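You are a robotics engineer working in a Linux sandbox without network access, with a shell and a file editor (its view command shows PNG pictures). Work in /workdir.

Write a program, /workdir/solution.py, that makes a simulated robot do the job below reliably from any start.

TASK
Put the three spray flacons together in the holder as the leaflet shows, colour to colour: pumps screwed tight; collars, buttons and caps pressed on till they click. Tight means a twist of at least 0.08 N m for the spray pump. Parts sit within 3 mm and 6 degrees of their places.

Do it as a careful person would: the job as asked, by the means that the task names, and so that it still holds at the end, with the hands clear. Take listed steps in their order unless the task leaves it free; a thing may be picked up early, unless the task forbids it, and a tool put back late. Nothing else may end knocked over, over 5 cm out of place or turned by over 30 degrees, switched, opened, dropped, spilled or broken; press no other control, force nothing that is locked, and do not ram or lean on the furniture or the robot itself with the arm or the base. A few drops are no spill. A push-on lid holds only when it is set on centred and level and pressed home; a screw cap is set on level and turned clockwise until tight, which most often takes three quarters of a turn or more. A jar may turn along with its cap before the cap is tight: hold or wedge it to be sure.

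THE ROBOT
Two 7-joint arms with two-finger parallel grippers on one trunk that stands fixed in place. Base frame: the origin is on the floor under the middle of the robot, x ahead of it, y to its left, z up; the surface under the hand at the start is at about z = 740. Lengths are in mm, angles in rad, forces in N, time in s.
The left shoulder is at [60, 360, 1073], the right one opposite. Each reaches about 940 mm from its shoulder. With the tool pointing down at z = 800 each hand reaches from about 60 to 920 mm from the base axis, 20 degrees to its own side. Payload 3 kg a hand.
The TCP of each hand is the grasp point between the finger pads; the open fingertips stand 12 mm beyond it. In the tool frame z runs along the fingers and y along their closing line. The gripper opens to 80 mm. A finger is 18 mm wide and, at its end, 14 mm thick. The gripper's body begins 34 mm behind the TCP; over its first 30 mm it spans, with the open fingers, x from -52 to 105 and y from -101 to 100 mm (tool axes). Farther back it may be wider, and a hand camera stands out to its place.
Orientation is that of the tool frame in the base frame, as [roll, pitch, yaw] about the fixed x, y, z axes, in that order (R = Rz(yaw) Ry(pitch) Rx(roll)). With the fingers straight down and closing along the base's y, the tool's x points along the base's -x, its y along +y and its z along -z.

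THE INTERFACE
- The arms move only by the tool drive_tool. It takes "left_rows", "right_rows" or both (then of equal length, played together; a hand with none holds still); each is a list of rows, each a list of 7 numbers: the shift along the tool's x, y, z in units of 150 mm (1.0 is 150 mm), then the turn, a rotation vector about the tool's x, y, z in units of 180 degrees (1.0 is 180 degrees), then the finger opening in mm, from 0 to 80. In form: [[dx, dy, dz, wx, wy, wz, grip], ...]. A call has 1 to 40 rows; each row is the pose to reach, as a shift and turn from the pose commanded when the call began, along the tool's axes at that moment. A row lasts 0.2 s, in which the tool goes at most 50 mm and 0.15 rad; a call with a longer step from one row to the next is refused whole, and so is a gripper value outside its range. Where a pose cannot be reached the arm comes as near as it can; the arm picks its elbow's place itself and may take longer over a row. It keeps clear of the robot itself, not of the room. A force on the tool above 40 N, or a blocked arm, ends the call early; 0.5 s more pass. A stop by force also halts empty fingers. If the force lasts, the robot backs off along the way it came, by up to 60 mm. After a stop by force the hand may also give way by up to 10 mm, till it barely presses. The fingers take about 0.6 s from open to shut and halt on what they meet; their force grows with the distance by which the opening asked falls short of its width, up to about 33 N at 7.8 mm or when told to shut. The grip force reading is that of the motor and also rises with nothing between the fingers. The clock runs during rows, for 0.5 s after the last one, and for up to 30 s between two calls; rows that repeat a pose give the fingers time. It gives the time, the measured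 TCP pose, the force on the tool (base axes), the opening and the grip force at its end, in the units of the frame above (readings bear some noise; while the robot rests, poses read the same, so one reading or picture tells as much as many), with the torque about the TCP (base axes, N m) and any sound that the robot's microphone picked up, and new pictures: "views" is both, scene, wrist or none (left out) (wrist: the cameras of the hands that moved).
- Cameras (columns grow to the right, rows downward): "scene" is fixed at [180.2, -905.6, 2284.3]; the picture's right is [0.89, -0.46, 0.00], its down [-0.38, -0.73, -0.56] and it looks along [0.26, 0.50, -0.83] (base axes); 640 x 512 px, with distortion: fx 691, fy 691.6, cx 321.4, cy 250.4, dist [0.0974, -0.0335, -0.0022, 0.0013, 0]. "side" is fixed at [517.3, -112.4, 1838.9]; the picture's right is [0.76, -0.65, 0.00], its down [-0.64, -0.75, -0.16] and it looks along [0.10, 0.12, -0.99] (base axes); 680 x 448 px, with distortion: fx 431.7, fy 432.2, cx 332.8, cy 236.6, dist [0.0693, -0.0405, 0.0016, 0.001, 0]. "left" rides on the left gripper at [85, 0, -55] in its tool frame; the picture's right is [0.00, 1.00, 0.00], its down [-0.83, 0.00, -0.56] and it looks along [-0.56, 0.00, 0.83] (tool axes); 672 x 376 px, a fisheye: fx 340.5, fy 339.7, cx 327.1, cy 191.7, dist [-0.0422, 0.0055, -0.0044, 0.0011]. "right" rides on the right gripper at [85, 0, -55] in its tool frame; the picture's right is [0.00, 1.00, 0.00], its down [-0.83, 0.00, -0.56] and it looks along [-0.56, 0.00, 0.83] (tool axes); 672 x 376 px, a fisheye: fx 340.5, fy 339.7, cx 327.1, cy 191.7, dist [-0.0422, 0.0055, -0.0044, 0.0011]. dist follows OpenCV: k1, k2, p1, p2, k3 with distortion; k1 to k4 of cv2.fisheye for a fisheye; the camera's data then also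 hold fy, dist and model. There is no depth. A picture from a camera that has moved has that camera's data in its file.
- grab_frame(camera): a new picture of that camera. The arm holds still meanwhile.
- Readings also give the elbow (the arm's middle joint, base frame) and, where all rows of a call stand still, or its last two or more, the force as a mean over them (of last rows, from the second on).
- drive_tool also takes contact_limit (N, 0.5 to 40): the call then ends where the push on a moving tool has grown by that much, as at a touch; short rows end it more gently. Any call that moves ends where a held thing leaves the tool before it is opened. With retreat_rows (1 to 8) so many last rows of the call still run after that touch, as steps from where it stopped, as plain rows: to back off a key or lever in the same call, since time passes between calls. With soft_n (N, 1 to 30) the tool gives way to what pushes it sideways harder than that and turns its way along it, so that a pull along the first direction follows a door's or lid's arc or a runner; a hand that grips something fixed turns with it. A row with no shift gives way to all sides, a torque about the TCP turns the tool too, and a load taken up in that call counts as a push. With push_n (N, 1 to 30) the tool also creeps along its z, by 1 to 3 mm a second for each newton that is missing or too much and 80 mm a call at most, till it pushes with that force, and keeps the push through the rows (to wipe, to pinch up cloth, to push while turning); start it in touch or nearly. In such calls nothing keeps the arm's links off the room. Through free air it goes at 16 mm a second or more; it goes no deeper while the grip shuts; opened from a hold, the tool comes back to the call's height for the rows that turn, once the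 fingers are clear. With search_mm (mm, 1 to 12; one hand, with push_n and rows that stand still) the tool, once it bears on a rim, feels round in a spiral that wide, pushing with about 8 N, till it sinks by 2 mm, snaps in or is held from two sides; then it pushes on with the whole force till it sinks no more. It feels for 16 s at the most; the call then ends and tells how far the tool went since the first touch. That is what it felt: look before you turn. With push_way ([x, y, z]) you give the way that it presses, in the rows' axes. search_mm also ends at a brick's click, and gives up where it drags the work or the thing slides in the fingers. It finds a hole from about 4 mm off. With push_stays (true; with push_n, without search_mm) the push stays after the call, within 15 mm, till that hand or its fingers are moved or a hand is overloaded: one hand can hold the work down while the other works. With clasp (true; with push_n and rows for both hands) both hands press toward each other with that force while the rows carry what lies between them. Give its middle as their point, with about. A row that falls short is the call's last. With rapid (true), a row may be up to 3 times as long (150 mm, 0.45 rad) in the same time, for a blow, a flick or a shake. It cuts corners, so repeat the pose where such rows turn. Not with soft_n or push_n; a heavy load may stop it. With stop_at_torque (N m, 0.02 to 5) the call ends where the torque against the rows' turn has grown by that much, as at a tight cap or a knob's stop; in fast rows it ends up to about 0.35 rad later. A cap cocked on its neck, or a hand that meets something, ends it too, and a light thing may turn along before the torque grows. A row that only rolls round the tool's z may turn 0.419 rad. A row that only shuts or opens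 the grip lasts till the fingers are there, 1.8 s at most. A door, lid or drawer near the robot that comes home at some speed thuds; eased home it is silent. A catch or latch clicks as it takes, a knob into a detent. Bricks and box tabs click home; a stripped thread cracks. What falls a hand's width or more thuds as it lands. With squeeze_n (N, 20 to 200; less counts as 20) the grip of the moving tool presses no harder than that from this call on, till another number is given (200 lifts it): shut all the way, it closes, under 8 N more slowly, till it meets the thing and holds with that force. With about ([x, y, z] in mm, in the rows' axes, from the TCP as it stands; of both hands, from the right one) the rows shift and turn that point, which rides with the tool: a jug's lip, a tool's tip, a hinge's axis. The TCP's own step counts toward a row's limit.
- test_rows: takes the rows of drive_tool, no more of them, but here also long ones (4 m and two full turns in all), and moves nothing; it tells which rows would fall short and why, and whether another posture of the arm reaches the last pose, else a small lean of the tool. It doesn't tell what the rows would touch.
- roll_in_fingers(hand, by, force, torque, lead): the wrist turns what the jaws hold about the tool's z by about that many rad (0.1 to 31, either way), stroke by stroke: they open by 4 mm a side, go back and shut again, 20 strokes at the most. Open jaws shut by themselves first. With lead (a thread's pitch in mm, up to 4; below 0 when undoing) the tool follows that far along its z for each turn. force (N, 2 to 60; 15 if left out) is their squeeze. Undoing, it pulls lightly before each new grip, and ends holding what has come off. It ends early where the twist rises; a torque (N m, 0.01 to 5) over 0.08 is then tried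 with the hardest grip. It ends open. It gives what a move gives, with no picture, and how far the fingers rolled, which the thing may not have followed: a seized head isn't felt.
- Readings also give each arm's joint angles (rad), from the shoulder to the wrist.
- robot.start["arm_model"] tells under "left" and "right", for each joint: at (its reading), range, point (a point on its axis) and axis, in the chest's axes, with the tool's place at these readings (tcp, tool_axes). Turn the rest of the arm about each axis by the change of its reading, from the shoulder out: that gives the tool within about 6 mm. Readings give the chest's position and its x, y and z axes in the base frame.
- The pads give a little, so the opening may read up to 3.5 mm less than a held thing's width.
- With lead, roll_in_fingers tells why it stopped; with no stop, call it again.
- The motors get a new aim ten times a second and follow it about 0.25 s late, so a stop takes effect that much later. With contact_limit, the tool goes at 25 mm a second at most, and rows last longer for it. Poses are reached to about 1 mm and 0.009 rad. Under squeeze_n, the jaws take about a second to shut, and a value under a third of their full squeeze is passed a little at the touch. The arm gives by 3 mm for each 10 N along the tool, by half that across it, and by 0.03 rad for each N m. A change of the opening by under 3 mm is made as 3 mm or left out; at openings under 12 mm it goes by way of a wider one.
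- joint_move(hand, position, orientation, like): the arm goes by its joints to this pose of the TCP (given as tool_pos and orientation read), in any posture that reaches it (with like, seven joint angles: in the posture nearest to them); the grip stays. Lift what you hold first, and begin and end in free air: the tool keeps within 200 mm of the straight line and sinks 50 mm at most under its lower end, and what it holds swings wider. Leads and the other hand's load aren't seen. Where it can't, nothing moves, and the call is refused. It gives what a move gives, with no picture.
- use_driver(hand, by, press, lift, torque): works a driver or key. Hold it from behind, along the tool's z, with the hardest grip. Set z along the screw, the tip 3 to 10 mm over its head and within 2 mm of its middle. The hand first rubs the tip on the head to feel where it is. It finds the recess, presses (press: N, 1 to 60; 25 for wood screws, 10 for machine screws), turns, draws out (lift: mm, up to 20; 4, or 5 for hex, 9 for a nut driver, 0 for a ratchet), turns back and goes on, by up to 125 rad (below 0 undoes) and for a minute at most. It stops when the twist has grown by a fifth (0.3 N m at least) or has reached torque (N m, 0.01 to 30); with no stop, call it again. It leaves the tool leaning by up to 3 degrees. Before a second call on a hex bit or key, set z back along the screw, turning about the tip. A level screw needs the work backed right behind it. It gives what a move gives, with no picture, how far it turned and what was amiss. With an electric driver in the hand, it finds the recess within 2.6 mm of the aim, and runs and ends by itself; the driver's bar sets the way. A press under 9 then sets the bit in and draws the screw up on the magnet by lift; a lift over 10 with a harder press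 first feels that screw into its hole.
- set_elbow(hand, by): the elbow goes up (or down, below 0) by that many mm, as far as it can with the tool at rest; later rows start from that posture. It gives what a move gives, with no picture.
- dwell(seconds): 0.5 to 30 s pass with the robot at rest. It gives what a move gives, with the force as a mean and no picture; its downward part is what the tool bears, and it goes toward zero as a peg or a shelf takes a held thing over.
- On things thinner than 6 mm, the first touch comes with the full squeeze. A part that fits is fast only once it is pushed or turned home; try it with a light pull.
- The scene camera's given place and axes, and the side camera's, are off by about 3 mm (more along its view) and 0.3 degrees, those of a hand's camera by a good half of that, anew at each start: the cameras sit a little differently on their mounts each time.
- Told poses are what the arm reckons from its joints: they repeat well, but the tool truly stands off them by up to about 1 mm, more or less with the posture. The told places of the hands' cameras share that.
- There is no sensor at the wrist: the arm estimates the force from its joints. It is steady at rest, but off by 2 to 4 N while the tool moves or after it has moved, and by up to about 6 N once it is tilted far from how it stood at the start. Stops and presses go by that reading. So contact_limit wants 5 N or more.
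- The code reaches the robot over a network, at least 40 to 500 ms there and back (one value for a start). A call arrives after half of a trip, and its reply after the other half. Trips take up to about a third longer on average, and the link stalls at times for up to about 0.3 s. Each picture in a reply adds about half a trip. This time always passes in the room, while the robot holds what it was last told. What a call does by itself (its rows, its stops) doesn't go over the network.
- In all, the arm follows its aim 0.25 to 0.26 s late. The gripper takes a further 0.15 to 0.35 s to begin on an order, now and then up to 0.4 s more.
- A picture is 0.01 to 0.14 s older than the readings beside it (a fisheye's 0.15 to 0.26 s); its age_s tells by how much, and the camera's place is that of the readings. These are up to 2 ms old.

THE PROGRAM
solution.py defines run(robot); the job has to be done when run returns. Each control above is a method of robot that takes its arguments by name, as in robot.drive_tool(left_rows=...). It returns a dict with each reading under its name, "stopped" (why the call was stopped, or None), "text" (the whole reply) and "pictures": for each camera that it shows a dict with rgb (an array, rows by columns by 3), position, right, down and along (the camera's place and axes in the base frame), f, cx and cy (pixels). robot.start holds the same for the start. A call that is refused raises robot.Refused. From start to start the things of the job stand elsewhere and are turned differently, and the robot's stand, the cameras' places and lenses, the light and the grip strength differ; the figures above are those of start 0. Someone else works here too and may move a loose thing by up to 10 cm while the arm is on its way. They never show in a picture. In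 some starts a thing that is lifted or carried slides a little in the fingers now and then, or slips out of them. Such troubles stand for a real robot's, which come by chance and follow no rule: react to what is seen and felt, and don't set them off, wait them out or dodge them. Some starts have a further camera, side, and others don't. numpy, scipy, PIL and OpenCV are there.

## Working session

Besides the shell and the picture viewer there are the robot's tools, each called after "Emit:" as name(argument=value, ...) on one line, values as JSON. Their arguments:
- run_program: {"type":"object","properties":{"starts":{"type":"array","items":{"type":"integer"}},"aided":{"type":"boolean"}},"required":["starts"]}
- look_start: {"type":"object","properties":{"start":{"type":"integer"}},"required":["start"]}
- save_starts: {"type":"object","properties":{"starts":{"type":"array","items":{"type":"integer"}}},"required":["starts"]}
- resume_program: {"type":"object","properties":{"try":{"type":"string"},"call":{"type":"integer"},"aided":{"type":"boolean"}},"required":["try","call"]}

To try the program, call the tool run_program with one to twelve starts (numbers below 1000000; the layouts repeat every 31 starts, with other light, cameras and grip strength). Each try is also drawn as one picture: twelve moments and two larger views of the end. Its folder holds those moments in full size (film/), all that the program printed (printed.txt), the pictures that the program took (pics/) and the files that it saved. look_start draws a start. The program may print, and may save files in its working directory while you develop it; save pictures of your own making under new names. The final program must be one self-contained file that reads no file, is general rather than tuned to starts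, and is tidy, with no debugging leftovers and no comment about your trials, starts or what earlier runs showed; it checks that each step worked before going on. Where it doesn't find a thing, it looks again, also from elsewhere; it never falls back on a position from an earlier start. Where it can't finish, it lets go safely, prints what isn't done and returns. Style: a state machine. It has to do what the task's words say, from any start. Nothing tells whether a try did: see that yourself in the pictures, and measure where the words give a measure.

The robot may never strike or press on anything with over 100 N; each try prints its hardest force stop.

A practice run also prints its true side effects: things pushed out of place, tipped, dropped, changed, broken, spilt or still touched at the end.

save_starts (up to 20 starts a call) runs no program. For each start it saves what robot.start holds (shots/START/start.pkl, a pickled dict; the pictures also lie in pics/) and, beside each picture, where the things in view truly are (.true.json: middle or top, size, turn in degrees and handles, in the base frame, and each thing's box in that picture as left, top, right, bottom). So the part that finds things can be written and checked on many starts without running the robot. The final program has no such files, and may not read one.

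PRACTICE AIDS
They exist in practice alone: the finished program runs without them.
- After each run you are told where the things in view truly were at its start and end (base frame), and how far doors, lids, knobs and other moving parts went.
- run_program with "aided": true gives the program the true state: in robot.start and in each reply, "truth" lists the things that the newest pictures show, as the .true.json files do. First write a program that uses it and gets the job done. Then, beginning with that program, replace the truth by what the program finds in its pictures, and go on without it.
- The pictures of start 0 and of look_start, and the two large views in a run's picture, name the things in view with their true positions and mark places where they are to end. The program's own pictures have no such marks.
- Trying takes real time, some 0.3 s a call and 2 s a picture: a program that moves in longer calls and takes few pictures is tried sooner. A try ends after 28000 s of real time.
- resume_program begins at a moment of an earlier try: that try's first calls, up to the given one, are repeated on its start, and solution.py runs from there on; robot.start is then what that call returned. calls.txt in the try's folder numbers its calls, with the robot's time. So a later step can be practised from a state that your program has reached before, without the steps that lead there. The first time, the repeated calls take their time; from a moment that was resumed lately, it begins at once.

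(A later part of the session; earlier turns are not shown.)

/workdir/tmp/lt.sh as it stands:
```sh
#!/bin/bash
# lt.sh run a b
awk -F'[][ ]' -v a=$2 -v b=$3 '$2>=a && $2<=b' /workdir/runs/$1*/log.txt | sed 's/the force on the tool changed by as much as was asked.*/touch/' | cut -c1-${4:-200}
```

Emit:
run_program(starts=[5,6,10,11,13,15,16,17,18,19,20,23], aided=true)

```text
start 5: the program ran to its end; ended at 1326 s after 596 calls; force stops 0; side effects: sp collar on the floor; picture: runs/023_start5/film.png
truly, at the start (base frame, mm): flacon holder middle [741.0, 145.0, 753.0], turned -135.0 degrees; red flacon middle [746.0, 457.0, 783.0], turned -12.0 degrees; green flacon middle [628.0, 427.0, 783.0], turned -62.0 degrees; blue flacon middle [624.0, 527.0, 783.0], turned 13.0 degrees; spray pump middle [817.0, 550.0, 790.0], turned -102.0 degrees; gold collar middle [547.0, -253.0, 748.0], turned -57.0 degrees; black push button middle [841.0, -163.0, 753.0], turned 60.0 degrees; red flacon cap middle [549.0, -45.0, 755.0], turned -93.0 degrees; spray pump middle [802.0, 482.0, 790.0], turned -102.0 degrees; gold collar middle [760.0, -118.0, 754.0], turned 46.0 degrees; black push button middle [827.0, -112.0, 753.0], turned -115.0 degrees; green flacon cap middle [738.0, -178.0, 761.0], turned -73.0 degrees; spray pump middle [786.0, 414.0, 790.0], turned -102.0 degrees; gold collar middle [548.0, -195.0, 748.0], turned -140.0 degrees; black push button middle [601.0, -45.0, 747.0], turned 162.0 degrees; blue flacon cap middle [782.0, -56.0, 761.0], turned -155.0 degrees
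truly, at the end (base frame, mm): flacon holder middle [742.0, 146.0, 753.0], turned -135.0 degrees; red flacon middle [799.0, 195.0, 783.0], turned -135.0 degrees; green flacon middle [746.0, 142.0, 783.0], turned -135.0 degrees; blue flacon middle [692.0, 89.0, 783.0], turned -137.0 degrees; spray pump middle [692.0, 89.0, 795.0], turned -132.0 degrees; gold collar middle [799.0, 195.0, 818.0], turned -59.0 degrees; black push button middle [746.0, 142.0, 836.0], turned 45.0 degrees; red flacon cap middle [799.0, 195.0, 829.0], turned 91.0 degrees; spray pump middle [746.0, 142.0, 795.0], turned 137.0 degrees; gold collar middle [746.0, 142.0, 819.0], turned -33.0 degrees; black push button middle [799.0, 195.0, 836.0], turned 126.0 degrees; green flacon cap middle [746.0, 142.0, 829.0], turned -116.0 degrees; spray pump middle [799.0, 195.0, 795.0], turned 153.0 degrees; gold collar middle [1109.0, -216.0, 12.0], turned -51.0 degrees; black push button middle [601.0, -45.0, 747.0], turned 162.0 degrees; blue flacon cap middle [782.0, -56.0, 761.0], turned -155.0 degrees
TROUBLE aim 268: the left hand was stopped (stopped in row 10 (left hand): the held thing left the tool; the commanded pose is now the measured one).
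TROUBLE choose 338: no collar that is due is to be seen where a hand can take it.
TROUBLE choose 379: no collar that is due is to be seen where a hand can take it.
TROUBLE choose 417: no collar that is due is to be seen where a hand can take it.
Not done: collar (blue pocket), button (blue pocket), cap (blue pocket).

start 6: the program ran to its end; ended at 1378 s after 592 calls; force stops 0; side effects: none; picture: runs/023_start6/film.png
truly, at the start (base frame, mm): flacon holder middle [712.0, -11.0, 753.0], turned 142.0 degrees; red flacon middle [740.0, 317.0, 783.0], turned 96.0 degrees; green flacon middle [621.0, 340.0, 783.0], turned 126.0 degrees; blue flacon middle [657.0, 185.0, 783.0], turned -44.0 degrees; spray pump middle [802.0, 329.0, 790.0], turned -89.0 degrees; gold collar middle [544.0, -268.0, 748.0], turned 142.0 degrees; black push button middle [836.0, -171.0, 746.0], turned 172.0 degrees; red flacon cap middle [810.0, -331.0, 761.0], turned -167.0 degrees; spray pump middle [803.0, 259.0, 790.0], turned -89.0 degrees; gold collar middle [641.0, -437.0, 754.0], turned -69.0 degrees; black push button middle [855.0, -218.0, 747.0], turned -71.0 degrees; green flacon cap middle [589.0, -332.0, 761.0], turned -71.0 degrees; spray pump middle [804.0, 189.0, 790.0], turned -89.0 degrees; gold collar middle [734.0, -418.0, 754.0], turned 25.0 degrees; black push button middle [800.0, -472.0, 747.0], turned 82.0 degrees; blue flacon cap middle [731.0, -266.0, 761.0], turned 120.0 degrees
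truly, at the end (base frame, mm): flacon holder middle [713.0, -11.0, 753.0], turned 142.0 degrees; red flacon middle [770.0, -61.0, 783.0], turned 142.0 degrees; green flacon middle [711.0, -15.0, 783.0], turned 142.0 degrees; blue flacon middle [651.0, 32.0, 783.0], turned -38.0 degrees; spray pump middle [770.0, -61.0, 795.0], turned -35.0 degrees; gold collar middle [770.0, -61.0, 818.0], turned -80.0 degrees; black push button middle [651.0, 32.0, 837.0], turned -96.0 degrees; red flacon cap middle [770.0, -61.0, 829.0], turned -83.0 degrees; spray pump middle [711.0, -15.0, 795.0], turned 128.0 degrees; gold collar middle [711.0, -15.0, 818.0], turned -113.0 degrees; black push button middle [711.0, -15.0, 836.0], turned -51.0 degrees; green flacon cap middle [711.0, -15.0, 829.0], turned -94.0 degrees; spray pump middle [651.0, 32.0, 795.0], turned 128.0 degrees; gold collar middle [651.0, 32.0, 818.0], turned 105.0 degrees; black push button middle [770.0, -61.0, 836.0], turned -2.0 degrees; blue flacon cap middle [651.0, 32.0, 829.0], turned 142.0 degrees
TROUBLE aim 535: the blue cap cannot be put in place as it is held.
All three flacons are put together.

start 10: the program ran to its end; ended at 560 s after 260 calls; force stops 0; side effects: none; picture: runs/023_start10/film.png
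truly, at the start (base frame, mm): flacon holder middle [763.0, 46.0, 753.0], turned 52.0 degrees; red flacon middle [662.0, 350.0, 783.0], turned 124.0 degrees; green flacon middle [706.0, 423.0, 783.0], turned 124.0 degrees; blue flacon middle [638.0, 482.0, 783.0], turned -30.0 degrees; spray pump middle [814.0, 463.0, 790.0], turned -89.0 degrees; gold collar middle [655.0, -130.0, 754.0], turned 12.0 degrees; black push button middle [662.0, -220.0, 753.0], turned -95.0 degrees; red flacon cap middle [687.0, -359.0, 761.0], turned 157.0 degrees; spray pump middle [816.0, 393.0, 790.0], turned -89.0 degrees; gold collar middle [734.0, -253.0, 754.0], turned -66.0 degrees; black push button middle [568.0, -158.0, 753.0], turned 146.0 degrees; green flacon cap middle [579.0, -295.0, 761.0], turned -129.0 degrees; spray pump middle [817.0, 323.0, 790.0], turned -89.0 degrees; gold collar middle [579.0, -231.0, 754.0], turned -98.0 degrees; black push button middle [797.0, -275.0, 753.0], turned -29.0 degrees; blue flacon cap middle [797.0, -158.0, 761.0], turned 78.0 degrees
truly, at the end (base frame, mm): flacon holder middle [763.0, 46.0, 753.0], turned 52.0 degrees; red flacon middle [662.0, 350.0, 783.0], turned 124.0 degrees; green flacon middle [758.0, 449.0, 761.0], turned 117.0 degrees; blue flacon middle [805.0, 107.0, 783.0], turned -128.0 degrees; spray pump middle [814.0, 463.0, 790.0], turned -89.0 degrees; gold collar middle [655.0, -130.0, 754.0], turned 12.0 degrees; black push button middle [662.0, -220.0, 753.0], turned -95.0 degrees; red flacon cap middle [687.0, -359.0, 761.0], turned 157.0 degrees; spray pump middle [816.0, 393.0, 790.0], turned -89.0 degrees; gold collar middle [734.0, -253.0, 754.0], turned -66.0 degrees; black push button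 middle [568.0, -158.0, 753.0], turned 146.0 degrees; green flacon cap middle [579.0, -295.0, 761.0], turned -129.0 degrees; spray pump middle [817.0, 323.0, 790.0], turned -89.0 degrees; gold collar middle [579.0, -231.0, 754.0], turned -98.0 degrees; black push button middle [797.0, -275.0, 753.0], turned -29.0 degrees; blue flacon cap middle [797.0, -158.0, 761.0], turned 78.0 degrees
TROUBLE aim 81: the left hand was stopped (stopped in row 5 (left hand): the held thing left the tool; the commanded pose is now the measured one).
TROUBLE approach 107: the green flacon is not where it was.
TROUBLE approach 132: the green flacon is not where it was.
TROUBLE approach 157: the green flacon is not where it was.
TROUBLE approach 182: the green flacon is not where it was.
TROUBLE approach 207: the green flacon is not where it was.
TROUBLE approach 232: the green flacon is not where it was.
TROUBLE approach 257: the green flacon is not where it was.
Not done: flacon (red pocket), flacon (green pocket), pump (red pocket), pump (green pocket), pump (blue pocket), collar (red pocket), collar (green pocket), collar (blue pocket), button (red pocket), button (green pocket), button (blue pocket), cap (red pocket), cap (green pocket), cap (blue pocket).

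start 11: the program ran to its end; ended at 1054 s after 515 calls; force stops 0; side effects: none; picture: runs/023_start11/film.png
truly, at the start (base frame, mm): flacon holder middle [713.0, 106.0, 753.0], turned -9.0 degrees; red flacon middle [669.0, 347.0, 783.0], turned -2.0 degrees; green flacon middle [726.0, 425.0, 783.0], turned 150.0 degrees; blue flacon middle [753.0, 501.0, 783.0], turned 175.0 degrees; spray pump middle [816.0, 507.0, 790.0], turned -94.0 degrees; gold collar middle [858.0, -211.0, 748.0], turned 9.0 degrees; black push button middle [783.0, -230.0, 753.0], turned -81.0 degrees; red flacon cap middle [655.0, -252.0, 761.0], turned -3.0 degrees; spray pump middle [811.0, 437.0, 790.0], turned -94.0 degrees; gold collar middle [580.0, -367.0, 748.0], turned -178.0 degrees; black push button middle [750.0, -216.0, 753.0], turned 101.0 degrees; green flacon cap middle [849.0, -68.0, 755.0], turned 85.0 degrees; spray pump middle [806.0, 367.0, 790.0], turned -94.0 degrees; gold collar middle [726.0, -265.0, 754.0], turned -74.0 degrees; black push button middle [753.0, -112.0, 753.0], turned 140.0 degrees; blue flacon cap middle [649.0, -328.0, 761.0], turned 141.0 degrees
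truly, at the end (base frame, mm): flacon holder middle [713.0, 106.0, 753.0], turned -9.0 degrees; red flacon middle [640.0, 123.0, 783.0], turned -9.0 degrees; green flacon middle [714.0, 110.0, 783.0], turned 171.0 degrees; blue flacon middle [788.0, 99.0, 783.0], turned 171.0 degrees; spray pump middle [640.0, 123.0, 795.0], turned 1.0 degrees; gold collar middle [640.0, 123.0, 818.0], turned 93.0 degrees; black push button middle [640.0, 123.0, 836.0], turned -63.0 degrees; red flacon cap middle [640.0, 123.0, 829.0], turned 141.0 degrees; spray pump middle [714.0, 110.0, 795.0], turned -87.0 degrees; gold collar middle [788.0, 99.0, 819.0], turned 124.0 degrees; black push button middle [788.0, 99.0, 836.0], turned 15.0 degrees; green flacon cap middle [714.0, 110.0, 829.0], turned -145.0 degrees; spray pump middle [788.0, 99.0, 795.0], turned -117.0 degrees; gold collar middle [714.0, 110.0, 818.0], turned 95.0 degrees; black push button middle [714.0, 110.0, 836.0], turned 86.0 degrees; blue flacon cap middle [788.0, 99.0, 829.0], turned 70.0 degrees
TROUBLE approach 441: the green cap is not where it was.
All three flacons are put together.

start 13: the program ran to its end; ended at 1056 s after 513 calls; force stops 0; side effects: none; picture: runs/023_start13/film.png
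truly, at the start (base frame, mm): flacon holder middle [714.0, 20.0, 753.0], turned -47.0 degrees; red flacon middle [677.0, 247.0, 783.0], turned -112.0 degrees; green flacon middle [743.0, 220.0, 783.0], turned 166.0 degrees; blue flacon middle [719.0, 388.0, 783.0], turned 126.0 degrees; spray pump middle [871.0, 366.0, 790.0], turned -94.0 degrees; gold collar middle [597.0, -151.0, 748.0], turned -34.0 degrees; black push button middle [721.0, -307.0, 753.0], turned -120.0 degrees; red flacon cap middle [799.0, -141.0, 761.0], turned -127.0 degrees; spray pump middle [866.0, 296.0, 790.0], turned -94.0 degrees; gold collar middle [695.0, -351.0, 754.0], turned 19.0 degrees; black push button middle [838.0, -420.0, 747.0], turned -156.0 degrees; green flacon cap middle [758.0, -189.0, 761.0], turned 36.0 degrees; spray pump middle [860.0, 226.0, 790.0], turned -94.0 degrees; gold collar middle [681.0, -242.0, 754.0], turned -34.0 degrees; black push button middle [692.0, -168.0, 753.0], turned -40.0 degrees; blue flacon cap middle [759.0, -286.0, 761.0], turned 176.0 degrees
truly, at the end (base frame, mm): flacon holder middle [714.0, 20.0, 753.0], turned -47.0 degrees; red flacon middle [667.0, 78.0, 783.0], turned -47.0 degrees; green flacon middle [718.0, 23.0, 783.0], turned 133.0 degrees; blue flacon middle [770.0, -32.0, 783.0], turned 133.0 degrees; spray pump middle [667.0, 78.0, 795.0], turned 130.0 degrees; gold collar middle [770.0, -32.0, 818.0], turned -154.0 degrees; black push button middle [718.0, 23.0, 836.0], turned -80.0 degrees; red flacon cap middle [667.0, 78.0, 829.0], turned 84.0 degrees; spray pump middle [718.0, 23.0, 795.0], turned -143.0 degrees; gold collar middle [667.0, 78.0, 818.0], turned 63.0 degrees; black push button middle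 [667.0, 78.0, 836.0], turned -113.0 degrees; green flacon cap middle [718.0, 23.0, 829.0], turned 137.0 degrees; spray pump middle [770.0, -32.0, 795.0], turned -110.0 degrees; gold collar middle [718.0, 23.0, 818.0], turned 97.0 degrees; black push button middle [770.0, -32.0, 836.0], turned -133.0 degrees; blue flacon cap middle [770.0, -32.0, 829.0], turned -11.0 degrees
TROUBLE approach 422: the green cap is not where it was.
All three flacons are put together.

start 15: the program ran to its end; ended at 1116 s after 511 calls; force stops 0; side effects: none; picture: runs/023_start15/film.png
truly, at the start (base frame, mm): flacon holder middle [760.0, 33.0, 753.0], turned -161.0 degrees; red flacon middle [626.0, 420.0, 783.0], turned -114.0 degrees; green flacon middle [716.0, 436.0, 783.0], turned 18.0 degrees; blue flacon middle [724.0, 343.0, 783.0], turned -122.0 degrees; spray pump middle [810.0, 408.0, 790.0], turned -86.0 degrees; gold collar middle [787.0, -401.0, 754.0], turned -119.0 degrees; black push button middle [736.0, -350.0, 753.0], turned -118.0 degrees; red flacon cap middle [858.0, -375.0, 755.0], turned -101.0 degrees; spray pump middle [815.0, 338.0, 790.0], turned -86.0 degrees; gold collar middle [687.0, -252.0, 754.0], turned -147.0 degrees; black push button middle [693.0, -126.0, 747.0], turned 115.0 degrees; green flacon cap middle [788.0, -289.0, 761.0], turned 163.0 degrees; spray pump middle [820.0, 268.0, 790.0], turned -86.0 degrees; gold collar middle [640.0, -218.0, 754.0], turned 68.0 degrees; black push button middle [666.0, -300.0, 753.0], turned 29.0 degrees; blue flacon cap middle [572.0, -281.0, 761.0], turned 65.0 degrees
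truly, at the end (base frame, mm): flacon holder middle [760.0, 33.0, 753.0], turned -161.0 degrees; red flacon middle [833.0, 53.0, 783.0], turned 19.0 degrees; green flacon middle [757.0, 438.0, 764.0], turned -52.0 degrees; blue flacon middle [692.0, 4.0, 783.0], turned -162.0 degrees; spray pump middle [833.0, 53.0, 795.0], turned -43.0 degrees; gold collar middle [787.0, -401.0, 754.0], turned -119.0 degrees; black push button middle [736.0, -350.0, 753.0], turned -118.0 degrees; red flacon cap middle [833.0, 53.0, 829.0], turned -117.0 degrees; spray pump middle [692.0, 4.0, 795.0], turned 141.0 degrees; gold collar middle [692.0, 4.0, 818.0], turned -133.0 degrees; black push button middle [692.0, 4.0, 836.0], turned 74.0 degrees; green flacon cap middle [788.0, -289.0, 761.0], turned 163.0 degrees; spray pump middle [820.0, 268.0, 790.0], turned -86.0 degrees; gold collar middle [833.0, 53.0, 818.0], turned 101.0 degrees; black push button middle [833.0, 53.0, 836.0], turned -146.0 degrees; blue flacon cap middle [692.0, 4.0, 829.0], turned -66.0 degrees
TROUBLE aim 58: the left hand was stopped (stopped in row 8 (left hand): the held thing left the tool; the commanded pose is now the measured one).
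TROUBLE choose 123: no flacon that is due is to be seen where a hand can take it.
TROUBLE approach 164: the green flacon is not where it was.
TROUBLE approach 202: the green flacon is not where it was.
TROUBLE approach 235: the green flacon is not where it was.
Not done: flacon (green pocket), pump (green pocket), collar (green pocket), button (green pocket), cap (green pocket).

start 16: the program ran to its end; ended at 1263 s after 613 calls; force stops 0; side effects: none; picture: runs/023_start16/film.png
truly, at the start (base frame, mm): flacon holder middle [745.0, 55.0, 753.0], turned 11.0 degrees; red flacon middle [616.0, 285.0, 783.0], turned 9.0 degrees; green flacon middle [717.0, 223.0, 783.0], turned -31.0 degrees; blue flacon middle [726.0, 339.0, 783.0], turned 161.0 degrees; spray pump middle [815.0, 357.0, 790.0], turned -107.0 degrees; gold collar middle [629.0, -365.0, 754.0], turned 16.0 degrees; black push button middle [796.0, -169.0, 753.0], turned -168.0 degrees; red flacon cap middle [784.0, -281.0, 761.0], turned -77.0 degrees; spray pump middle [794.0, 290.0, 790.0], turned -107.0 degrees; gold collar middle [796.0, -422.0, 748.0], turned 173.0 degrees; black push button middle [607.0, -215.0, 753.0], turned -147.0 degrees; green flacon cap middle [600.0, -247.0, 761.0], turned 24.0 degrees; spray pump middle [774.0, 223.0, 790.0], turned -107.0 degrees; gold collar middle [727.0, -359.0, 754.0], turned -165.0 degrees; black push button middle [564.0, -180.0, 753.0], turned -92.0 degrees; blue flacon cap middle [594.0, -316.0, 761.0], turned 7.0 degrees
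truly, at the end (base frame, mm): flacon holder middle [745.0, 56.0, 753.0], turned 11.0 degrees; red flacon middle [671.0, 47.0, 783.0], turned 11.0 degrees; green flacon middle [744.0, 60.0, 783.0], turned 10.0 degrees; blue flacon middle [818.0, 74.0, 783.0], turned 11.0 degrees; spray pump middle [671.0, 47.0, 795.0], turned 116.0 degrees; gold collar middle [818.0, 74.0, 818.0], turned -67.0 degrees; black push button middle [744.0, 60.0, 836.0], turned -173.0 degrees; red flacon cap middle [671.0, 47.0, 829.0], turned -64.0 degrees; spray pump middle [744.0, 60.0, 795.0], turned 127.0 degrees; gold collar middle [671.0, 47.0, 818.0], turned -133.0 degrees; black push button middle [671.0, 47.0, 836.0], turned -167.0 degrees; green flacon cap middle [744.0, 60.0, 829.0], turned 45.0 degrees; spray pump middle [818.0, 74.0, 795.0], turned -86.0 degrees; gold collar middle [744.0, 60.0, 818.0], turned 143.0 degrees; black push button middle [818.0, 74.0, 836.0], turned 53.0 degrees; blue flacon cap middle [818.0, 74.0, 829.0], turned 75.0 degrees
TROUBLE inspect 378: the black button is not where it was.
TROUBLE aim 411: the right hand was stopped (stopped in row 12 (right hand): the held thing left the tool; the commanded pose is now the measured one).
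TROUBLE approach 501: the blue cap is not where it was.
All three flacons are put together.

start 17: the program ran to its end; ended at 1163 s after 550 calls; force stops 0; side effects: none; picture: runs/023_start17/film.png
truly, at the start (base frame, mm): flacon holder middle [736.0, -26.0, 753.0], turned 169.0 degrees; red flacon middle [718.0, 251.0, 783.0], turned -9.0 degrees; green flacon middle [623.0, 321.0, 783.0], turned 11.0 degrees; blue flacon middle [862.0, 240.0, 777.0], turned 86.0 degrees; spray pump middle [778.0, 305.0, 790.0], turned -90.0 degrees; gold collar middle [592.0, -455.0, 754.0], turned -158.0 degrees; black push button middle [590.0, -151.0, 747.0], turned -150.0 degrees; red flacon cap middle [561.0, -324.0, 761.0], turned -77.0 degrees; spray pump middle [778.0, 235.0, 790.0], turned -90.0 degrees; gold collar middle [736.0, -290.0, 754.0], turned -172.0 degrees; black push button middle [857.0, -485.0, 747.0], turned -93.0 degrees; green flacon cap middle [692.0, -408.0, 761.0], turned 112.0 degrees; spray pump middle [778.0, 165.0, 790.0], turned -90.0 degrees; gold collar middle [644.0, -452.0, 754.0], turned 83.0 degrees; black push button middle [801.0, -394.0, 753.0], turned -34.0 degrees; blue flacon cap middle [859.0, -244.0, 755.0], turned -43.0 degrees
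truly, at the end (base frame, mm): flacon holder middle [736.0, -25.0, 753.0], turned 168.0 degrees; red flacon middle [809.0, -45.0, 783.0], turned 168.0 degrees; green flacon middle [736.0, -30.0, 783.0], turned 168.0 degrees; blue flacon middle [662.0, -14.0, 783.0], turned 168.0 degrees; spray pump middle [809.0, -45.0, 795.0], turned -23.0 degrees; black push button middle [809.0, -45.0, 836.0], turned 17.0 degrees; red flacon cap middle [809.0, -45.0, 829.0], turned -102.0 degrees; spray pump middle [662.0, -14.0, 795.0], turned 98.0 degrees; gold collar middle [662.0, -14.0, 818.0], turned 175.0 degrees; black push button middle [662.0, -14.0, 836.0], turned 168.0 degrees; green flacon cap middle [736.0, -30.0, 829.0], turned -103.0 degrees; spray pump middle [736.0, -30.0, 795.0], turned -103.0 degrees; gold collar middle [736.0, -30.0, 818.0], turned 164.0 degrees; black push button middle [736.0, -30.0, 836.0], turned 2.0 degrees; blue flacon cap middle [662.0, -14.0, 829.0], turned 88.0 degrees; spray fittings board middle [679.0, -396.0, 745.0], turned -84.0 degrees
TROUBLE aim 384: the right hand was stopped (stopped in row 7 (right hand): the held thing left the tool; the commanded pose is now the measured one).
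All three flacons are put together.

start 18: the program ran to its end; ended at 818 s after 396 calls; force stops 0; side effects: none; picture: runs/023_start18/film.png
truly, at the start (base frame, mm): flacon holder middle [682.0, 10.0, 753.0], turned 39.0 degrees; red flacon middle [739.0, 250.0, 783.0], turned 73.0 degrees; green flacon middle [680.0, 308.0, 783.0], turned 25.0 degrees; blue flacon middle [636.0, 210.0, 783.0], turned 94.0 degrees; spray pump middle [803.0, 370.0, 790.0], turned -92.0 degrees; gold collar middle [710.0, -459.0, 754.0], turned -105.0 degrees; black push button middle [613.0, -305.0, 753.0], turned 115.0 degrees; red flacon cap middle [803.0, -427.0, 761.0], turned -64.0 degrees; spray pump middle [801.0, 300.0, 790.0], turned -92.0 degrees; gold collar middle [768.0, -183.0, 748.0], turned 80.0 degrees; black push button middle [691.0, -425.0, 753.0], turned 99.0 degrees; green flacon cap middle [638.0, -175.0, 755.0], turned -114.0 degrees; spray pump middle [799.0, 230.0, 790.0], turned -92.0 degrees; gold collar middle [643.0, -385.0, 754.0], turned -47.0 degrees; black push button middle [856.0, -289.0, 747.0], turned -112.0 degrees; blue flacon cap middle [794.0, -250.0, 761.0], turned -73.0 degrees
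truly, at the end (base frame, mm): flacon holder middle [683.0, 10.0, 753.0], turned 39.0 degrees; red flacon middle [761.0, 242.0, 783.0], turned 119.0 degrees; green flacon middle [681.0, 14.0, 783.0], turned -141.0 degrees; blue flacon middle [739.0, 61.0, 783.0], turned 39.0 degrees; spray pump middle [803.0, 370.0, 790.0], turned -92.0 degrees; red flacon cap middle [802.0, -429.0, 761.0], turned -122.0 degrees; spray pump middle [681.0, 14.0, 795.0], turned 124.0 degrees; gold collar middle [768.0, -183.0, 748.0], turned 80.0 degrees; green flacon cap middle [681.0, 14.0, 829.0], turned -65.0 degrees; spray pump middle [739.0, 61.0, 795.0], turned 142.0 degrees; black push button middle [856.0, -289.0, 747.0], turned -112.0 degrees; blue flacon cap middle [739.0, 61.0, 829.0], turned 144.0 degrees
TROUBLE pick 83: the red flacon is not between the fingers.
TROUBLE choose 104: no flacon that is due is to be seen where a hand can take it.
TROUBLE choose 122: no flacon that is due is to be seen where a hand can take it.
TROUBLE choose 140: no flacon that is due is to be seen where a hand can take it.
Not done: flacon (red pocket), pump (red pocket), collar (red pocket), button (red pocket), cap (red pocket).

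start 19: the program ran to its end; ended at 1112 s after 513 calls; force stops 0; side effects: none; picture: runs/023_start19/film.png
truly, at the start (base frame, mm): flacon holder middle [690.0, 217.0, 753.0], turned -168.0 degrees; red flacon middle [753.0, 507.0, 783.0], turned 77.0 degrees; green flacon middle [637.0, 482.0, 783.0], turned 141.0 degrees; blue flacon middle [755.0, 440.0, 783.0], turned 40.0 degrees; spray pump middle [812.0, 539.0, 790.0], turned -88.0 degrees; gold collar middle [725.0, -168.0, 754.0], turned 165.0 degrees; black push button middle [762.0, -211.0, 753.0], turned 49.0 degrees; red flacon cap middle [816.0, -188.0, 761.0], turned -155.0 degrees; spray pump middle [814.0, 469.0, 790.0], turned -88.0 degrees; gold collar middle [636.0, -218.0, 754.0], turned 177.0 degrees; black push button middle [830.0, -140.0, 753.0], turned 173.0 degrees; green flacon cap middle [717.0, -300.0, 761.0], turned -3.0 degrees; spray pump middle [816.0, 399.0, 790.0], turned -88.0 degrees; gold collar middle [658.0, -102.0, 754.0], turned -150.0 degrees; black push button middle [619.0, -158.0, 753.0], turned -106.0 degrees; blue flacon cap middle [775.0, -321.0, 761.0], turned 24.0 degrees
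truly, at the end (base frame, mm): flacon holder middle [691.0, 217.0, 753.0], turned -169.0 degrees; red flacon middle [766.0, 226.0, 783.0], turned -169.0 degrees; green flacon middle [692.0, 211.0, 783.0], turned -170.0 degrees; blue flacon middle [618.0, 198.0, 783.0], turned 11.0 degrees; spray pump middle [766.0, 226.0, 795.0], turned -92.0 degrees; gold collar middle [618.0, 198.0, 819.0], turned -33.0 degrees; black push button middle [692.0, 211.0, 836.0], turned 118.0 degrees; red flacon cap middle [766.0, 226.0, 829.0], turned 81.0 degrees; spray pump middle [692.0, 211.0, 795.0], turned 163.0 degrees; gold collar middle [766.0, 226.0, 818.0], turned -38.0 degrees; black push button middle [618.0, 198.0, 836.0], turned 154.0 degrees; green flacon cap middle [692.0, 211.0, 829.0], turned -94.0 degrees; spray pump middle [618.0, 198.0, 795.0], turned 147.0 degrees; gold collar middle [692.0, 211.0, 818.0], turned -133.0 degrees; black push button middle [766.0, 226.0, 836.0], turned -93.0 degrees; blue flacon cap middle [618.0, 198.0, 829.0], turned -91.0 degrees
All three flacons are put together.

start 20: the program ran to its end; ended at 1078 s after 510 calls; force stops 1, the hardest at 40 N; side effects: none; picture: runs/023_start20/film.png
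truly, at the start (base frame, mm): flacon holder middle [702.0, 37.0, 753.0], turned 72.0 degrees; red flacon middle [788.0, 417.0, 783.0], turned 67.0 degrees; green flacon middle [682.0, 472.0, 783.0], turned -128.0 degrees; blue flacon middle [667.0, 409.0, 783.0], turned -174.0 degrees; spray pump middle [853.0, 456.0, 790.0], turned -102.0 degrees; gold collar middle [707.0, -270.0, 754.0], turned -5.0 degrees; black push button middle [700.0, -138.0, 747.0], turned -112.0 degrees; red flacon cap middle [774.0, -284.0, 761.0], turned 10.0 degrees; spray pump middle [838.0, 387.0, 790.0], turned -102.0 degrees; gold collar middle [862.0, -207.0, 754.0], turned 53.0 degrees; black push button middle [903.0, -365.0, 747.0], turned -71.0 degrees; green flacon cap middle [743.0, -208.0, 761.0], turned -155.0 degrees; spray pump middle [824.0, 319.0, 790.0], turned -102.0 degrees; gold collar middle [814.0, -387.0, 754.0], turned -143.0 degrees; black push button middle [671.0, -423.0, 747.0], turned 86.0 degrees; blue flacon cap middle [706.0, -343.0, 761.0], turned -24.0 degrees
truly, at the end (base frame, mm): flacon holder middle [703.0, 37.0, 753.0], turned 72.0 degrees; red flacon middle [675.0, -33.0, 783.0], turned 72.0 degrees; green flacon middle [699.0, 38.0, 783.0], turned 72.0 degrees; blue flacon middle [722.0, 110.0, 783.0], turned 72.0 degrees; spray pump middle [675.0, -33.0, 795.0], turned 118.0 degrees; gold collar middle [722.0, 110.0, 818.0], turned -114.0 degrees; black push button middle [699.0, 38.0, 836.0], turned -175.0 degrees; red flacon cap middle [675.0, -33.0, 829.0], turned -33.0 degrees; spray pump middle [699.0, 38.0, 795.0], turned -137.0 degrees; gold collar middle [675.0, -33.0, 818.0], turned -178.0 degrees; black push button middle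 [675.0, -33.0, 836.0], turned 76.0 degrees; green flacon cap middle [699.0, 38.0, 829.0], turned -85.0 degrees; spray pump middle [722.0, 110.0, 795.0], turned 134.0 degrees; gold collar middle [699.0, 38.0, 818.0], turned 151.0 degrees; black push button middle [722.0, 110.0, 836.0], turned 37.0 degrees; blue flacon cap middle [722.0, 110.0, 829.0], turned 88.0 degrees
All three flacons are put together.

start 23: the program ran to its end; ended at 1040 s after 490 calls; force stops 0; side effects: none; picture: runs/023_start23/film.png
truly, at the start (base frame, mm): flacon holder middle [756.0, 55.0, 753.0], turned -21.0 degrees; red flacon middle [646.0, 200.0, 783.0], turned 37.0 degrees; green flacon middle [683.0, 360.0, 783.0], turned -90.0 degrees; blue flacon middle [621.0, 383.0, 783.0], turned -17.0 degrees; spray pump middle [798.0, 355.0, 790.0], turned -90.0 degrees; gold collar middle [591.0, -265.0, 754.0], turned 84.0 degrees; black push button middle [638.0, -219.0, 753.0], turned 108.0 degrees; red flacon cap middle [823.0, -343.0, 761.0], turned -106.0 degrees; spray pump middle [798.0, 285.0, 790.0], turned -90.0 degrees; gold collar middle [698.0, -215.0, 754.0], turned 50.0 degrees; black push button middle [636.0, -367.0, 753.0], turned 144.0 degrees; green flacon cap middle [791.0, -269.0, 761.0], turned -31.0 degrees; spray pump middle [797.0, 215.0, 790.0], turned -90.0 degrees; gold collar middle [620.0, -178.0, 748.0], turned -10.0 degrees; black push button middle [695.0, -468.0, 747.0], turned -139.0 degrees; blue flacon cap middle [838.0, -168.0, 754.0], turned 98.0 degrees
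truly, at the end (base frame, mm): flacon holder middle [751.0, 55.0, 753.0], turned -21.0 degrees; red flacon middle [682.0, 86.0, 783.0], turned 159.0 degrees; green flacon middle [754.0, 60.0, 783.0], turned -21.0 degrees; blue flacon middle [824.0, 33.0, 783.0], turned 159.0 degrees; spray pump middle [927.0, 360.0, 749.0], turned -87.0 degrees; gold collar middle [824.0, 33.0, 818.0], turned 53.0 degrees; black push button middle [754.0, 60.0, 836.0], turned -153.0 degrees; red flacon cap middle [823.0, -343.0, 761.0], turned -169.0 degrees; spray pump middle [754.0, 60.0, 795.0], turned 141.0 degrees; gold collar middle [698.0, -215.0, 754.0], turned 50.0 degrees; black push button middle [824.0, 33.0, 836.0], turned -28.0 degrees; green flacon cap middle [754.0, 60.0, 829.0], turned -125.0 degrees; spray pump middle [824.0, 33.0, 795.0], turned -3.0 degrees; gold collar middle [754.0, 60.0, 818.0], turned 27.0 degrees; black push button middle [695.0, -468.0, 747.0], turned -139.0 degrees; blue flacon cap middle [824.0, 33.0, 829.0], turned -65.0 degrees
TROUBLE mount 244: the white pump does not go on to its seat.
TROUBLE choose 269: no pump that is due is to be seen where a hand can take it.
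TROUBLE choose 287: no pump that is due is to be seen where a hand can take it.
TROUBLE choose 305: no pump that is due is to be seen where a hand can take it.
Not done: pump (red pocket), collar (red pocket), button (red pocket), cap (red pocket).
```

```bash
cd /workdir/tmp; sh lt.sh 023_start10 70 135 | cut -c1-210; echo; sh lt.sh 023_start15 50 240 | grep -v "^\[[0-9 ]*\]     [lr] " | cut -c1-210 | head -70
```

```text
[71 126]   holder [764.1  46.7 740.7] 52.4 sc0.87 moved [1.  1.4 0.5]  ERR[1.1 0.7 0.7] tilt0
[71 126]   seen blue flacon [805.8 108.2 778.5] ax[0. 0. 1.] sc0.76 ce0.00 moved [0.4 0.6 0.7]  ERR[0.8 1.2 1. ] tilt0
[71 126]   HEIGHT -0.19
[71 126] The blue flacon is home in the blue pocket.
[71 126]   plan left (704.8 423.5 803.6 | -56 0) -> (760.2 49.8 804.3 | -128 0) w30 cost 0.2  0.1s
[71 126] APPROACH green green flacon j3 0.3
[75 133]   seen green flacon [706.2 423.  776.9] ax[0. 0. 1.] sc0.76 ce0.00 moved [ 1.4 -0.5 -1.1]  ERR[ 0.2 -0.  -0.6] tilt0
[75 133]   plan left (706.2 423.0 802.5 | -56 0) -> (760.2 49.8 804.3 | -128 0) w30 cost 0.2  0.1s
[75 133] PICK green green flacon j3 0.2
[78 140]     l 12 contac=7.0 -> [706.5 424.  801.9] F [ 1.6 -0.9 -0.1] Mz 0.12 w 39.2  
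[79 142]     l 1 squeez=200.0 -> [706.3 423.8 801.9] F [ 2.1 -0.9 -0.1] Mz 0.11 w 29.9  
[80 143] AIM green green flacon j3 0.2
[81 145]     l 17  -> [708.5 395.1 900.7] F [ 0.9  0.2 -0.9] Mz -0.02 w 0.0 STOP  the held thing left the tool; the commanded pose is now the measured  
[81 145] TROUBLE aim 81: the left hand was stopped (stopped in row 5 (left hand): the held thing left the tool; the commanded pose is now the measured one).
[81 145] RECOVER green green flacon j3 0.2
[82 147] SURVEY green green flacon j3 0.2
[102 177]   update 17s missing [] holder [762.7  46.1 739.1] 52 0.72
[102 177]   plan left (736.9 440.6 803.5 | -65 0) -> (758.7 49.1 802.7 | -128 0) w30 cost 0.2  0.1s
[102 177] APPROACH green green flacon j3 0.4
[107 204]   seen None moved  
[107 204] TROUBLE approach 107: the green flacon is not where it was.
[107 204] RECOVER green  j3 0.1
[108 207] SURVEY green  j3 0.1
[127 236]   update 17s missing [] holder [762.6  46.1 739.2] 52 0.72
[127 236]   plan left (737.0 440.6 803.6 | -65 0) -> (758.6 49.2 802.8 | -128 0) w30 cost 0.2  0.1s
[127 236] APPROACH green green flacon j3 0.4
[132 263]   seen None moved  
[132 263] TROUBLE approach 132: the green flacon is not where it was.
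[132 263] RECOVER green  j3 0.1
[133 267] SURVEY green  j3 0.1

[51 96]   seen green flacon [716.5 436.2 778.2] ax[0. 0. 1.] sc0.65 ce0.00 moved [0.8 0.7 0.7]  ERR[0.5 0.2 0.7] tilt0
[51 96]   plan left (716.5 436.2 803.8 | 18 -6) -> (761.6 27.9 804.4 | -161 -6) w30 cost 0.1  0.1s
[51 96] PICK green green flacon j3 0.2
[57 107] AIM green green flacon j3 0.2
[58 109] TROUBLE aim 58: the left hand was stopped (stopped in row 8 (left hand): the held thing left the tool; the commanded pose is now the measured one).
[58 109] RECOVER green green flacon j3 0.4
[59 110] SURVEY green green flacon j3 0.4
[79 139]   update 17s missing [('flacon', 'green')] holder [759.4  32.1 740.3] -161 0.74
[79 139]       blue flacon [724.  341.5 778.1] ax[0. 0. 1.] sc0.75 ce0.00
[79 139]       white pump [819.1 267.6 811.9] ax[0. 0. 1.] sc0.68 ce0.00
[79 139]       white pump [814.4 337.5 811.9] ax[0. 0. 1.] sc0.76 ce0.00
[79 139]       white pump [809.  407.1 812.2] ax[0. 0. 1.] sc0.71 ce0.00
[79 139]       gold collar [ 787.6 -402.1  753.3] ax[0. 0. 1.] sc0.84 ce0.20
[79 139]       gold collar [ 686.8 -252.1  753.5] ax[0. 0. 1.] sc0.89 ce0.28
[79 139]       gold collar [ 640.4 -218.2  753.4] ax[0. 0. 1.] sc0.89 ce0.28
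[79 139]       black button [ 665.7 -300.9  752.1] ax[0. 0. 1.] sc0.89 ce0.26
[79 139]       black button [ 692.4 -126.6  746.7] ax[0. 0. 1.] sc0.94 ce0.22
[79 139]       black button [ 736.2 -350.2  751.9] ax[0. 0. 1.] sc0.91 ce0.22
[79 139]       red cap [ 858.  -375.4  755.1] ax[-0.19 -0.98  0.02] sc0.86 ce0.03
[79 139]       green cap [ 787.6 -289.8  761.2] ax[-0.31 -0.95  0.02] sc0.85 ce0.02
[79 139]       blue cap [ 571.2 -281.2  760.7] ax[ 0.91 -0.42  0.01] sc0.74 ce0.01
[98 184]   update 20s missing [('flacon', 'green')] holder [759.7  32.1 740.5] -161 0.75
[98 184]       blue flacon [724.4 341.7 777.9] ax[0. 0. 1.] sc0.85 ce0.00
[98 184]       white pump [819.4 267.7 812.4] ax[0. 0. 1.] sc0.79 ce0.00
[98 184]       white pump [814.4 337.6 812.3] ax[0. 0. 1.] sc0.87 ce0.00
[98 184]       white pump [809.3 407.1 812.4] ax[0. 0. 1.] sc0.78 ce0.00
[98 184]       gold collar [ 787.5 -402.   753.8] ax[0. 0. 1.] sc0.87 ce0.28
[98 184]       gold collar [ 686.7 -252.2  753.5] ax[0. 0. 1.] sc0.89 ce0.39
[98 184]       gold collar [ 640.3 -218.4  753.7] ax[0. 0. 1.] sc0.88 ce0.37
[98 184]       black button [ 666.2 -300.9  752.3] ax[0. 0. 1.] sc0.90 ce0.37
[98 184]       black button [ 692.7 -126.5  746.6] ax[0. 0. 1.] sc0.97 ce0.33
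[98 184]       black button [ 736.3 -350.1  752.4] ax[0. 0. 1.] sc0.93 ce0.30
[98 184]       red cap [ 857.8 -375.5  755.3] ax[-0.21 -0.98  0.03] sc0.86 ce0.04
[98 184]       green cap [ 787.6 -289.8  761.6] ax[-0.31 -0.95 -0.  ] sc0.87 ce0.02
[98 184]       blue cap [ 571.3 -281.1  760.8] ax[ 0.91 -0.42  0.  ] sc0.69 ce0.02
[98 184]   plan left (724.4 341.7 803.5 | -122 0) -> (690.7 2.4 804.1 | -161 0) w30 cost 0.2  0.1s
[98 184] APPROACH blue blue flacon j3 0.3
[103 213]   seen blue flacon [724.2 342.5 777.9] ax[0. 0. 1.] sc0.73 ce0.00 moved [-0.2  0.8 -0.1]  ERR[ 0.2 -0.5  0.4] tilt0
[103 213]   plan left (724.2 342.5 803.5 | -122 0) -> (690.7 2.4 804.1 | -161 0) w30 cost 0.2  0.1s
[103 213] PICK blue blue flacon j3 0.5
[108 223] AIM blue blue flacon j3 0.5
[112 229]   holder [760.2  32.6 740.7] -160.5 sc0.97 moved [0.5 0.5 0.1]  ERR[ 0.2 -0.4  0.7] tilt0
[112 229]   in hand blue flacon [-1.1 -0.1 25.7] ax[-0.02  0.   -1.  ] sc0.75 ce0.00 shift [-1.  -0.1 -0.4] turn [0.  1.2 0. ]
[112 229]   placing (692.7 3.4 804.3 | -160 1) goal [691.2   2.9 778.7] base-pocket [0. 0.]
[112 229] MOUNT blue blue flacon j3 0.6
[118 241] CHECK blue blue flacon j3 0.7
[123 246]   holder [760.2  32.6 740.8] -160.5 sc0.95 moved [0.  0.  0.2]  ERR[ 0.2 -0.4  0.8] tilt0
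[123 246]   seen blue flacon [691.7   2.5 778.3] ax[0. 0. 1.] sc0.68 ce0.00 moved [ 0.5 -0.1  0. ]  ERR[-0.3 -0.5  0.8] tilt0
[123 246]   HEIGHT -0.49
[123 246] The blue flacon is home in the blue pocket.
[123 246] TROUBLE choose 123: no flacon that is due is to be seen where a hand can take it.
[123 246] RECOVER blue blue flacon j3 0.7
[124 248] SURVEY blue blue flacon j3 0.7
[143 276]   update 18s missing [] holder [760.1  32.2 740.5] -161 0.72
[143 276]   plan left (740.8 425.2 803.6 | -54 6) -> (761.8 27.4 804.1 | 19 6) w30 cost 0.1  0.1s
[143 276] APPROACH green green flacon j3 0.4
[148 302]   seen green flacon [742.6 425.3 761.1] ax[-0.78 -0.62 -0.05] sc0.36 ce0.00 moved [  1.8   0.1 -17. ]  ERR[-18.7 -16.1  -3.2] tilt88
[148 302]   plan left (722.4 409.1 766.1 | 39 33) -> (558.4 236.5 800.1 | -10 -60) w46 cost 13.0 BENCH 2.7s
[148 302]   plan left (722.4 409.1 766.1 | 39 33) -> (558.4 236.5 800.1 | -10 -60) w46 cost 11.5 BENCH 2.6s
[148 302] APPROACH green green flacon j3 0.1
[152 315]   seen green flacon [740.6 424.8 779.4] ax[0. 0. 1.] sc0.37 ce0.00 moved [-2.  -0.5 18.4]  ERR[-16.4 -13.2  20.9] tilt88
[152 315]   plan left (740.6 424.8 805.0 | -57 6) -> (761.8 27.4 804.1 | 19 6) w30 cost 1.6  0.1s
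[152 315]   plan left (740.6 424.8 805.0 | -57 6) -> (761.8 27.4 804.1 | 19 6) w30 cost 0.1  0.1s
[152 315] APPROACH green green flacon j3 -0.7
[156 323]   seen green flacon [742.3 424.9 761.4] ax[-0.79 -0.62 -0.06] sc0.36 ce0.00 moved [  1.7   0.1 -18.1]  ERR[-19.  -16.5  -3. ] tilt88
[156 323]   plan left (721.9 408.9 766.3 | 38 33) -> (558.4 236.5 800.1 | -10 -60) w46 cost 13.1 BENCH 2.5s
[156 323]   plan left (721.9 408.9 766.3 | 38 33) -> (558.4 236.5 800.1 | -10 -60) w46 cost 11.6 BENCH 2.8s
[156 323] APPROACH green green flacon j3 0.2
[160 336]   seen green flacon [740.7 424.8 778.8] ax[0. 0. 1.] sc0.39 ce0.00 moved [-1.6 -0.  17.5]  ERR[-16.3 -13.2  20.3] tilt88
[160 336]   plan left (740.7 424.8 804.4 | -56 6) -> (761.8 27.4 804.1 | 19 6) w30 cost 1.6  0.1s
```

```bash
cd /workdir/tmp; sh lt.sh 023_start18 68 110 | cut -c1-210; echo; sh lt.sh 023_start23 195 270 | cut -c1-210
```

```text
[68 129] CHECK green green flacon j3 0.3
[73 134]   holder [681.5   9.  740. ] 39.2 sc0.85 moved [ 0.4 -0.8  1.4]  ERR[-0.5 -1.  -0. ] tilt0
[73 134]   seen green flacon [677.9  12.9 777.3] ax[0. 0. 1.] sc0.68 ce0.00 moved [1.1 0.1 0.2]  ERR[-1.1 -1.1 -0.2] tilt0
[73 134]   HEIGHT -0.67
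[73 134] The green flacon is home in the green pocket.
[73 134]   plan left (738.6 248.0 803.5 | -107 6) -> (620.3 -34.6 803.6 | -141 6) w30 cost 0.4  0.1s
[73 134] APPROACH red red flacon j3 0.3
[77 140]   seen red flacon [738.6 248.5 777.5] ax[0. 0. 1.] sc0.82 ce0.00 moved [ 0.   0.6 -0.4]  ERR[-0.4 -1.5 -0. ] tilt0
[77 140]   plan left (738.6 248.5 803.1 | -107 6) -> (620.3 -34.6 803.6 | -141 6) w30 cost 0.4  0.1s
[77 140] PICK red red flacon j3 0.3
[80 147]     l 12 contac=7.0 -> [739.2 248.6 802.6] F [1.9 1.  1.7] Mz -0.06 w 39.1  
[81 149]     l 1 squeez=200.0 -> [739.1 248.7 802.7] F [1.5 1.5 1.8] Mz -0.07 w 30.0  
[83 152]     l 6  -> [738.9 248.2 829. ] F [ 2.9  1.  -0.4] Mz -0.06 w 14.2 STOP  the held thing left the tool; the commanded pose is now the measured  
[83 152] TROUBLE pick 83: the red flacon is not between the fingers.
[83 152] RECOVER red red flacon j3 0.3
[84 154]     l 7  -> [738.9 247.9 944.6] F [ 0.8  1.5 -1. ] Mz -0.07 w 0.0 STOP  the held thing left the tool; the commanded pose is now the measured  
[84 154] SURVEY red red flacon j3 0.3
[104 184]   update 7s missing [] holder [681.5   8.2 740.5] 39 0.68
[104 184]   plan None
[104 184] TROUBLE choose 104: no flacon that is due is to be seen where a hand can take it.
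[104 184] RECOVER red red flacon j3 0.4
[104 184] SURVEY red red flacon j3 0.4

[195 434]     l 11 contac=7.0 -> [753.3  60.2 823.8] F [0.8 0.3 1.2] Mz -0.01 w 30.3  
[196 435]     l 1 squeez=28.0 -> [753.3  60.2 823.8] F [0.7 0.3 1.2] Mz -0.01 w 19.0  
[197 438]     l 11  -> [753.7  59.7 823.7] F [ 1.9  1.8 -0.3] Mz -0.11 w 29.0  
[198 442]     l 11  -> [753.4  59.8 824. ] F [2.2 2.2 1.3] Mz 0.04 w 19.0  
[199 445]     l 11  -> [753.4  59.4 823.7] F [ 0.8 -0.6  0.2] Mz -0.07 w 29.0  
[200 449]     l 11  -> [753.4  59.8 823.3] F [0.9 1.2 2.2] Mz -0.09 w 19.0  
[201 452]     l 11  -> [753.5  59.7 824. ] F [-0.1  1.1  1.1] Mz 0.05 w 29.1  
[202 456]     l 11  -> [753.   59.4 823.6] F [-0.5 -0.8  1.3] Mz -0.14 w 19.0  
[203 459]     l 11  -> [753.   59.9 823.8] F [0.7 0.5 0. ] Mz 0.04 w 29.0  
[204 463]     l 11  -> [753.3  59.7 824. ] F [1.9 0.  0.3] Mz 0.07 w 18.9  
[205 467]     l 11  -> [752.8  59.5 824.1] F [0.5 2.  1.3] Mz -0.09 w 28.3  
[206 470]     l 11  -> [753.2  59.5 823.8] F [1.3 1.  0.2] Mz -0.04 w 18.9  
[207 473]     l 11  -> [753.   59.6 824.2] F [ 0.5  1.  -0.4] Mz 0.04 w 28.5  
[209 477]     l 1  -> [753.3  59.7 861.3] F [0.2 0.1 0.3] Mz -0.04 w 80.0  
[213 483]   holder [751.4  56.3 739.6] -20.3 sc0.73 moved [ 0.3  0.3 -0.4]  ERR[ 0.4  1.3 -0.4] tilt0
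[213 483]   seen white pump [753.3  60.5 816.2] ax[0. 0. 1.] sc0.80 ce0.00 moved [ 0.3  0.4 -6.9]  ERR[ 0.3  0.5 -1.3] tilt0
[213 483]   HEIGHT -1.39
[213 483] The white pump is home in the green pocket.
[213 483]   plan left (797.4 354.6 820.5 | 1 0) -> (682.7 87.0 825.4 | -20 0) w20 cost 0.0  1.7s
[213 483] APPROACH red white pump j3 -0.1
[217 491]   seen white pump [798.  354.7 812.6] ax[0. 0. 1.] sc0.94 ce0.00 moved [ 0.6  0.1 -0.1]  ERR[-0.  -0.3  0.1] tilt0
[217 491]   plan left (798.0 354.7 820.4 | 1 0) -> (682.7 87.0 825.4 | -20 0) w20 cost 0.0  1.5s
[217 491] PICK red white pump j3 -0.4
[220 500]     l 10 contac=7.0 -> [798.1 355.1 820.8] F [-0.4 -0.1  2. ] Mz 0.17 w 27.9  
[221 501]     l 1 squeez=28.0 -> [798.4 355.1 821.1] F [-0.3 -0.3  2.3] Mz 0.16 w 18.9  
[223 505] AIM red white pump j3 -0.4
[227 510]   holder [751.1  55.7 740.4] -20.4 sc0.76 moved [-0.3 -0.6  0.8]  ERR[0.1 0.7 0.4] tilt0
[227 510]   in hand white pump [-2.1  0.1 10.6] ax[ 0.11 -0.   -0.99] sc0.55 ce0.00 shift [-2.4  0.1  2.2] turn [-0.1 -6.2 -0. ]
[227 510]   placing (680.9 86.6 829.1 | -21 -7) goal [681.8  86.4 818.2] base-pocket [-0.7 -0.1]
[227 510] MOUNT red white pump j3 -0.3
[229 516]     l 16 contac=7.0 -> [681.2  86.9 878.8] F [0.1 0.4 1.4] Mz -0.03 w 18.9 STOP  touch
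[230 518] AIM red white pump j3 -0.3
[234 522]   holder [751.   55.6 740. ] -20.4 sc0.74 moved [-0.  -0.1 -0.4]  ERR[0.  0.6 0. ] tilt0
[234 522]   in hand white pump [-2.2  0.1 10.8] ax[ 0.09 -0.   -1.  ] sc0.50 ce0.00 shift [-0.2  0.   0.1] turn [-0.1  1.3 -0. ]
[234 522]   placing (680.8 86.7 828.8 | -20 -5) goal [682.   86.4 817.8] base-pocket [-0.5 -0.1]
[234 522] MOUNT red white pump j3 -0.3
[236 527]     l 16 contac=7.0 -> [678.5  87.3 878.7] F [1.  1.6 2.9] Mz -0.07 w 18.9 STOP  touch
[237 528] AIM red white pump j3 -0.3
[241 532]   holder [751.5  55.5 739.9] -20.4 sc0.75 moved [ 0.5 -0.1 -0.2]  ERR[ 0.5  0.5 -0.1] tilt0
[241 532]   in hand white pump [-2.4  0.1 10.9] ax[ 0.07 -0.   -1.  ] sc0.51 ce0.00 shift [-0.1  0.   0.1] turn [-0.   1.3 -0. ]
[241 532]   placing (681.5 86.6 828.8 | -20 -4) goal [683.1  86.1 817.8] base-pocket [ 0.1 -0.3]
[241 532] MOUNT red white pump j3 -0.3
[243 537]     l 16 contac=7.0 -> [684.4  85.8 878.3] F [-0.2  0.8  1.6] Mz 0.02 w 18.9 STOP  touch
[244 539] TROUBLE mount 244: the white pump does not go on to its seat.
[244 539] RECOVER red white pump j3 -0.2
[246 544]     l 17 contac=7.0 -> [797.8 355.4 874.5] F [0.5 2.1 2.9] Mz -0.13 w 18.9 STOP  touch
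[249 549] SURVEY red white pump j3 -0.3
[269 580]   update 11s missing [] holder [750.9  55.5 739.8] -20 0.73
[269 580]   plan None
[269 580] TROUBLE choose 269: no pump that is due is to be seen where a hand can take it.
[269 580] RECOVER red white pump j3 0.4
[269 580] SURVEY red white pump j3 0.4
```

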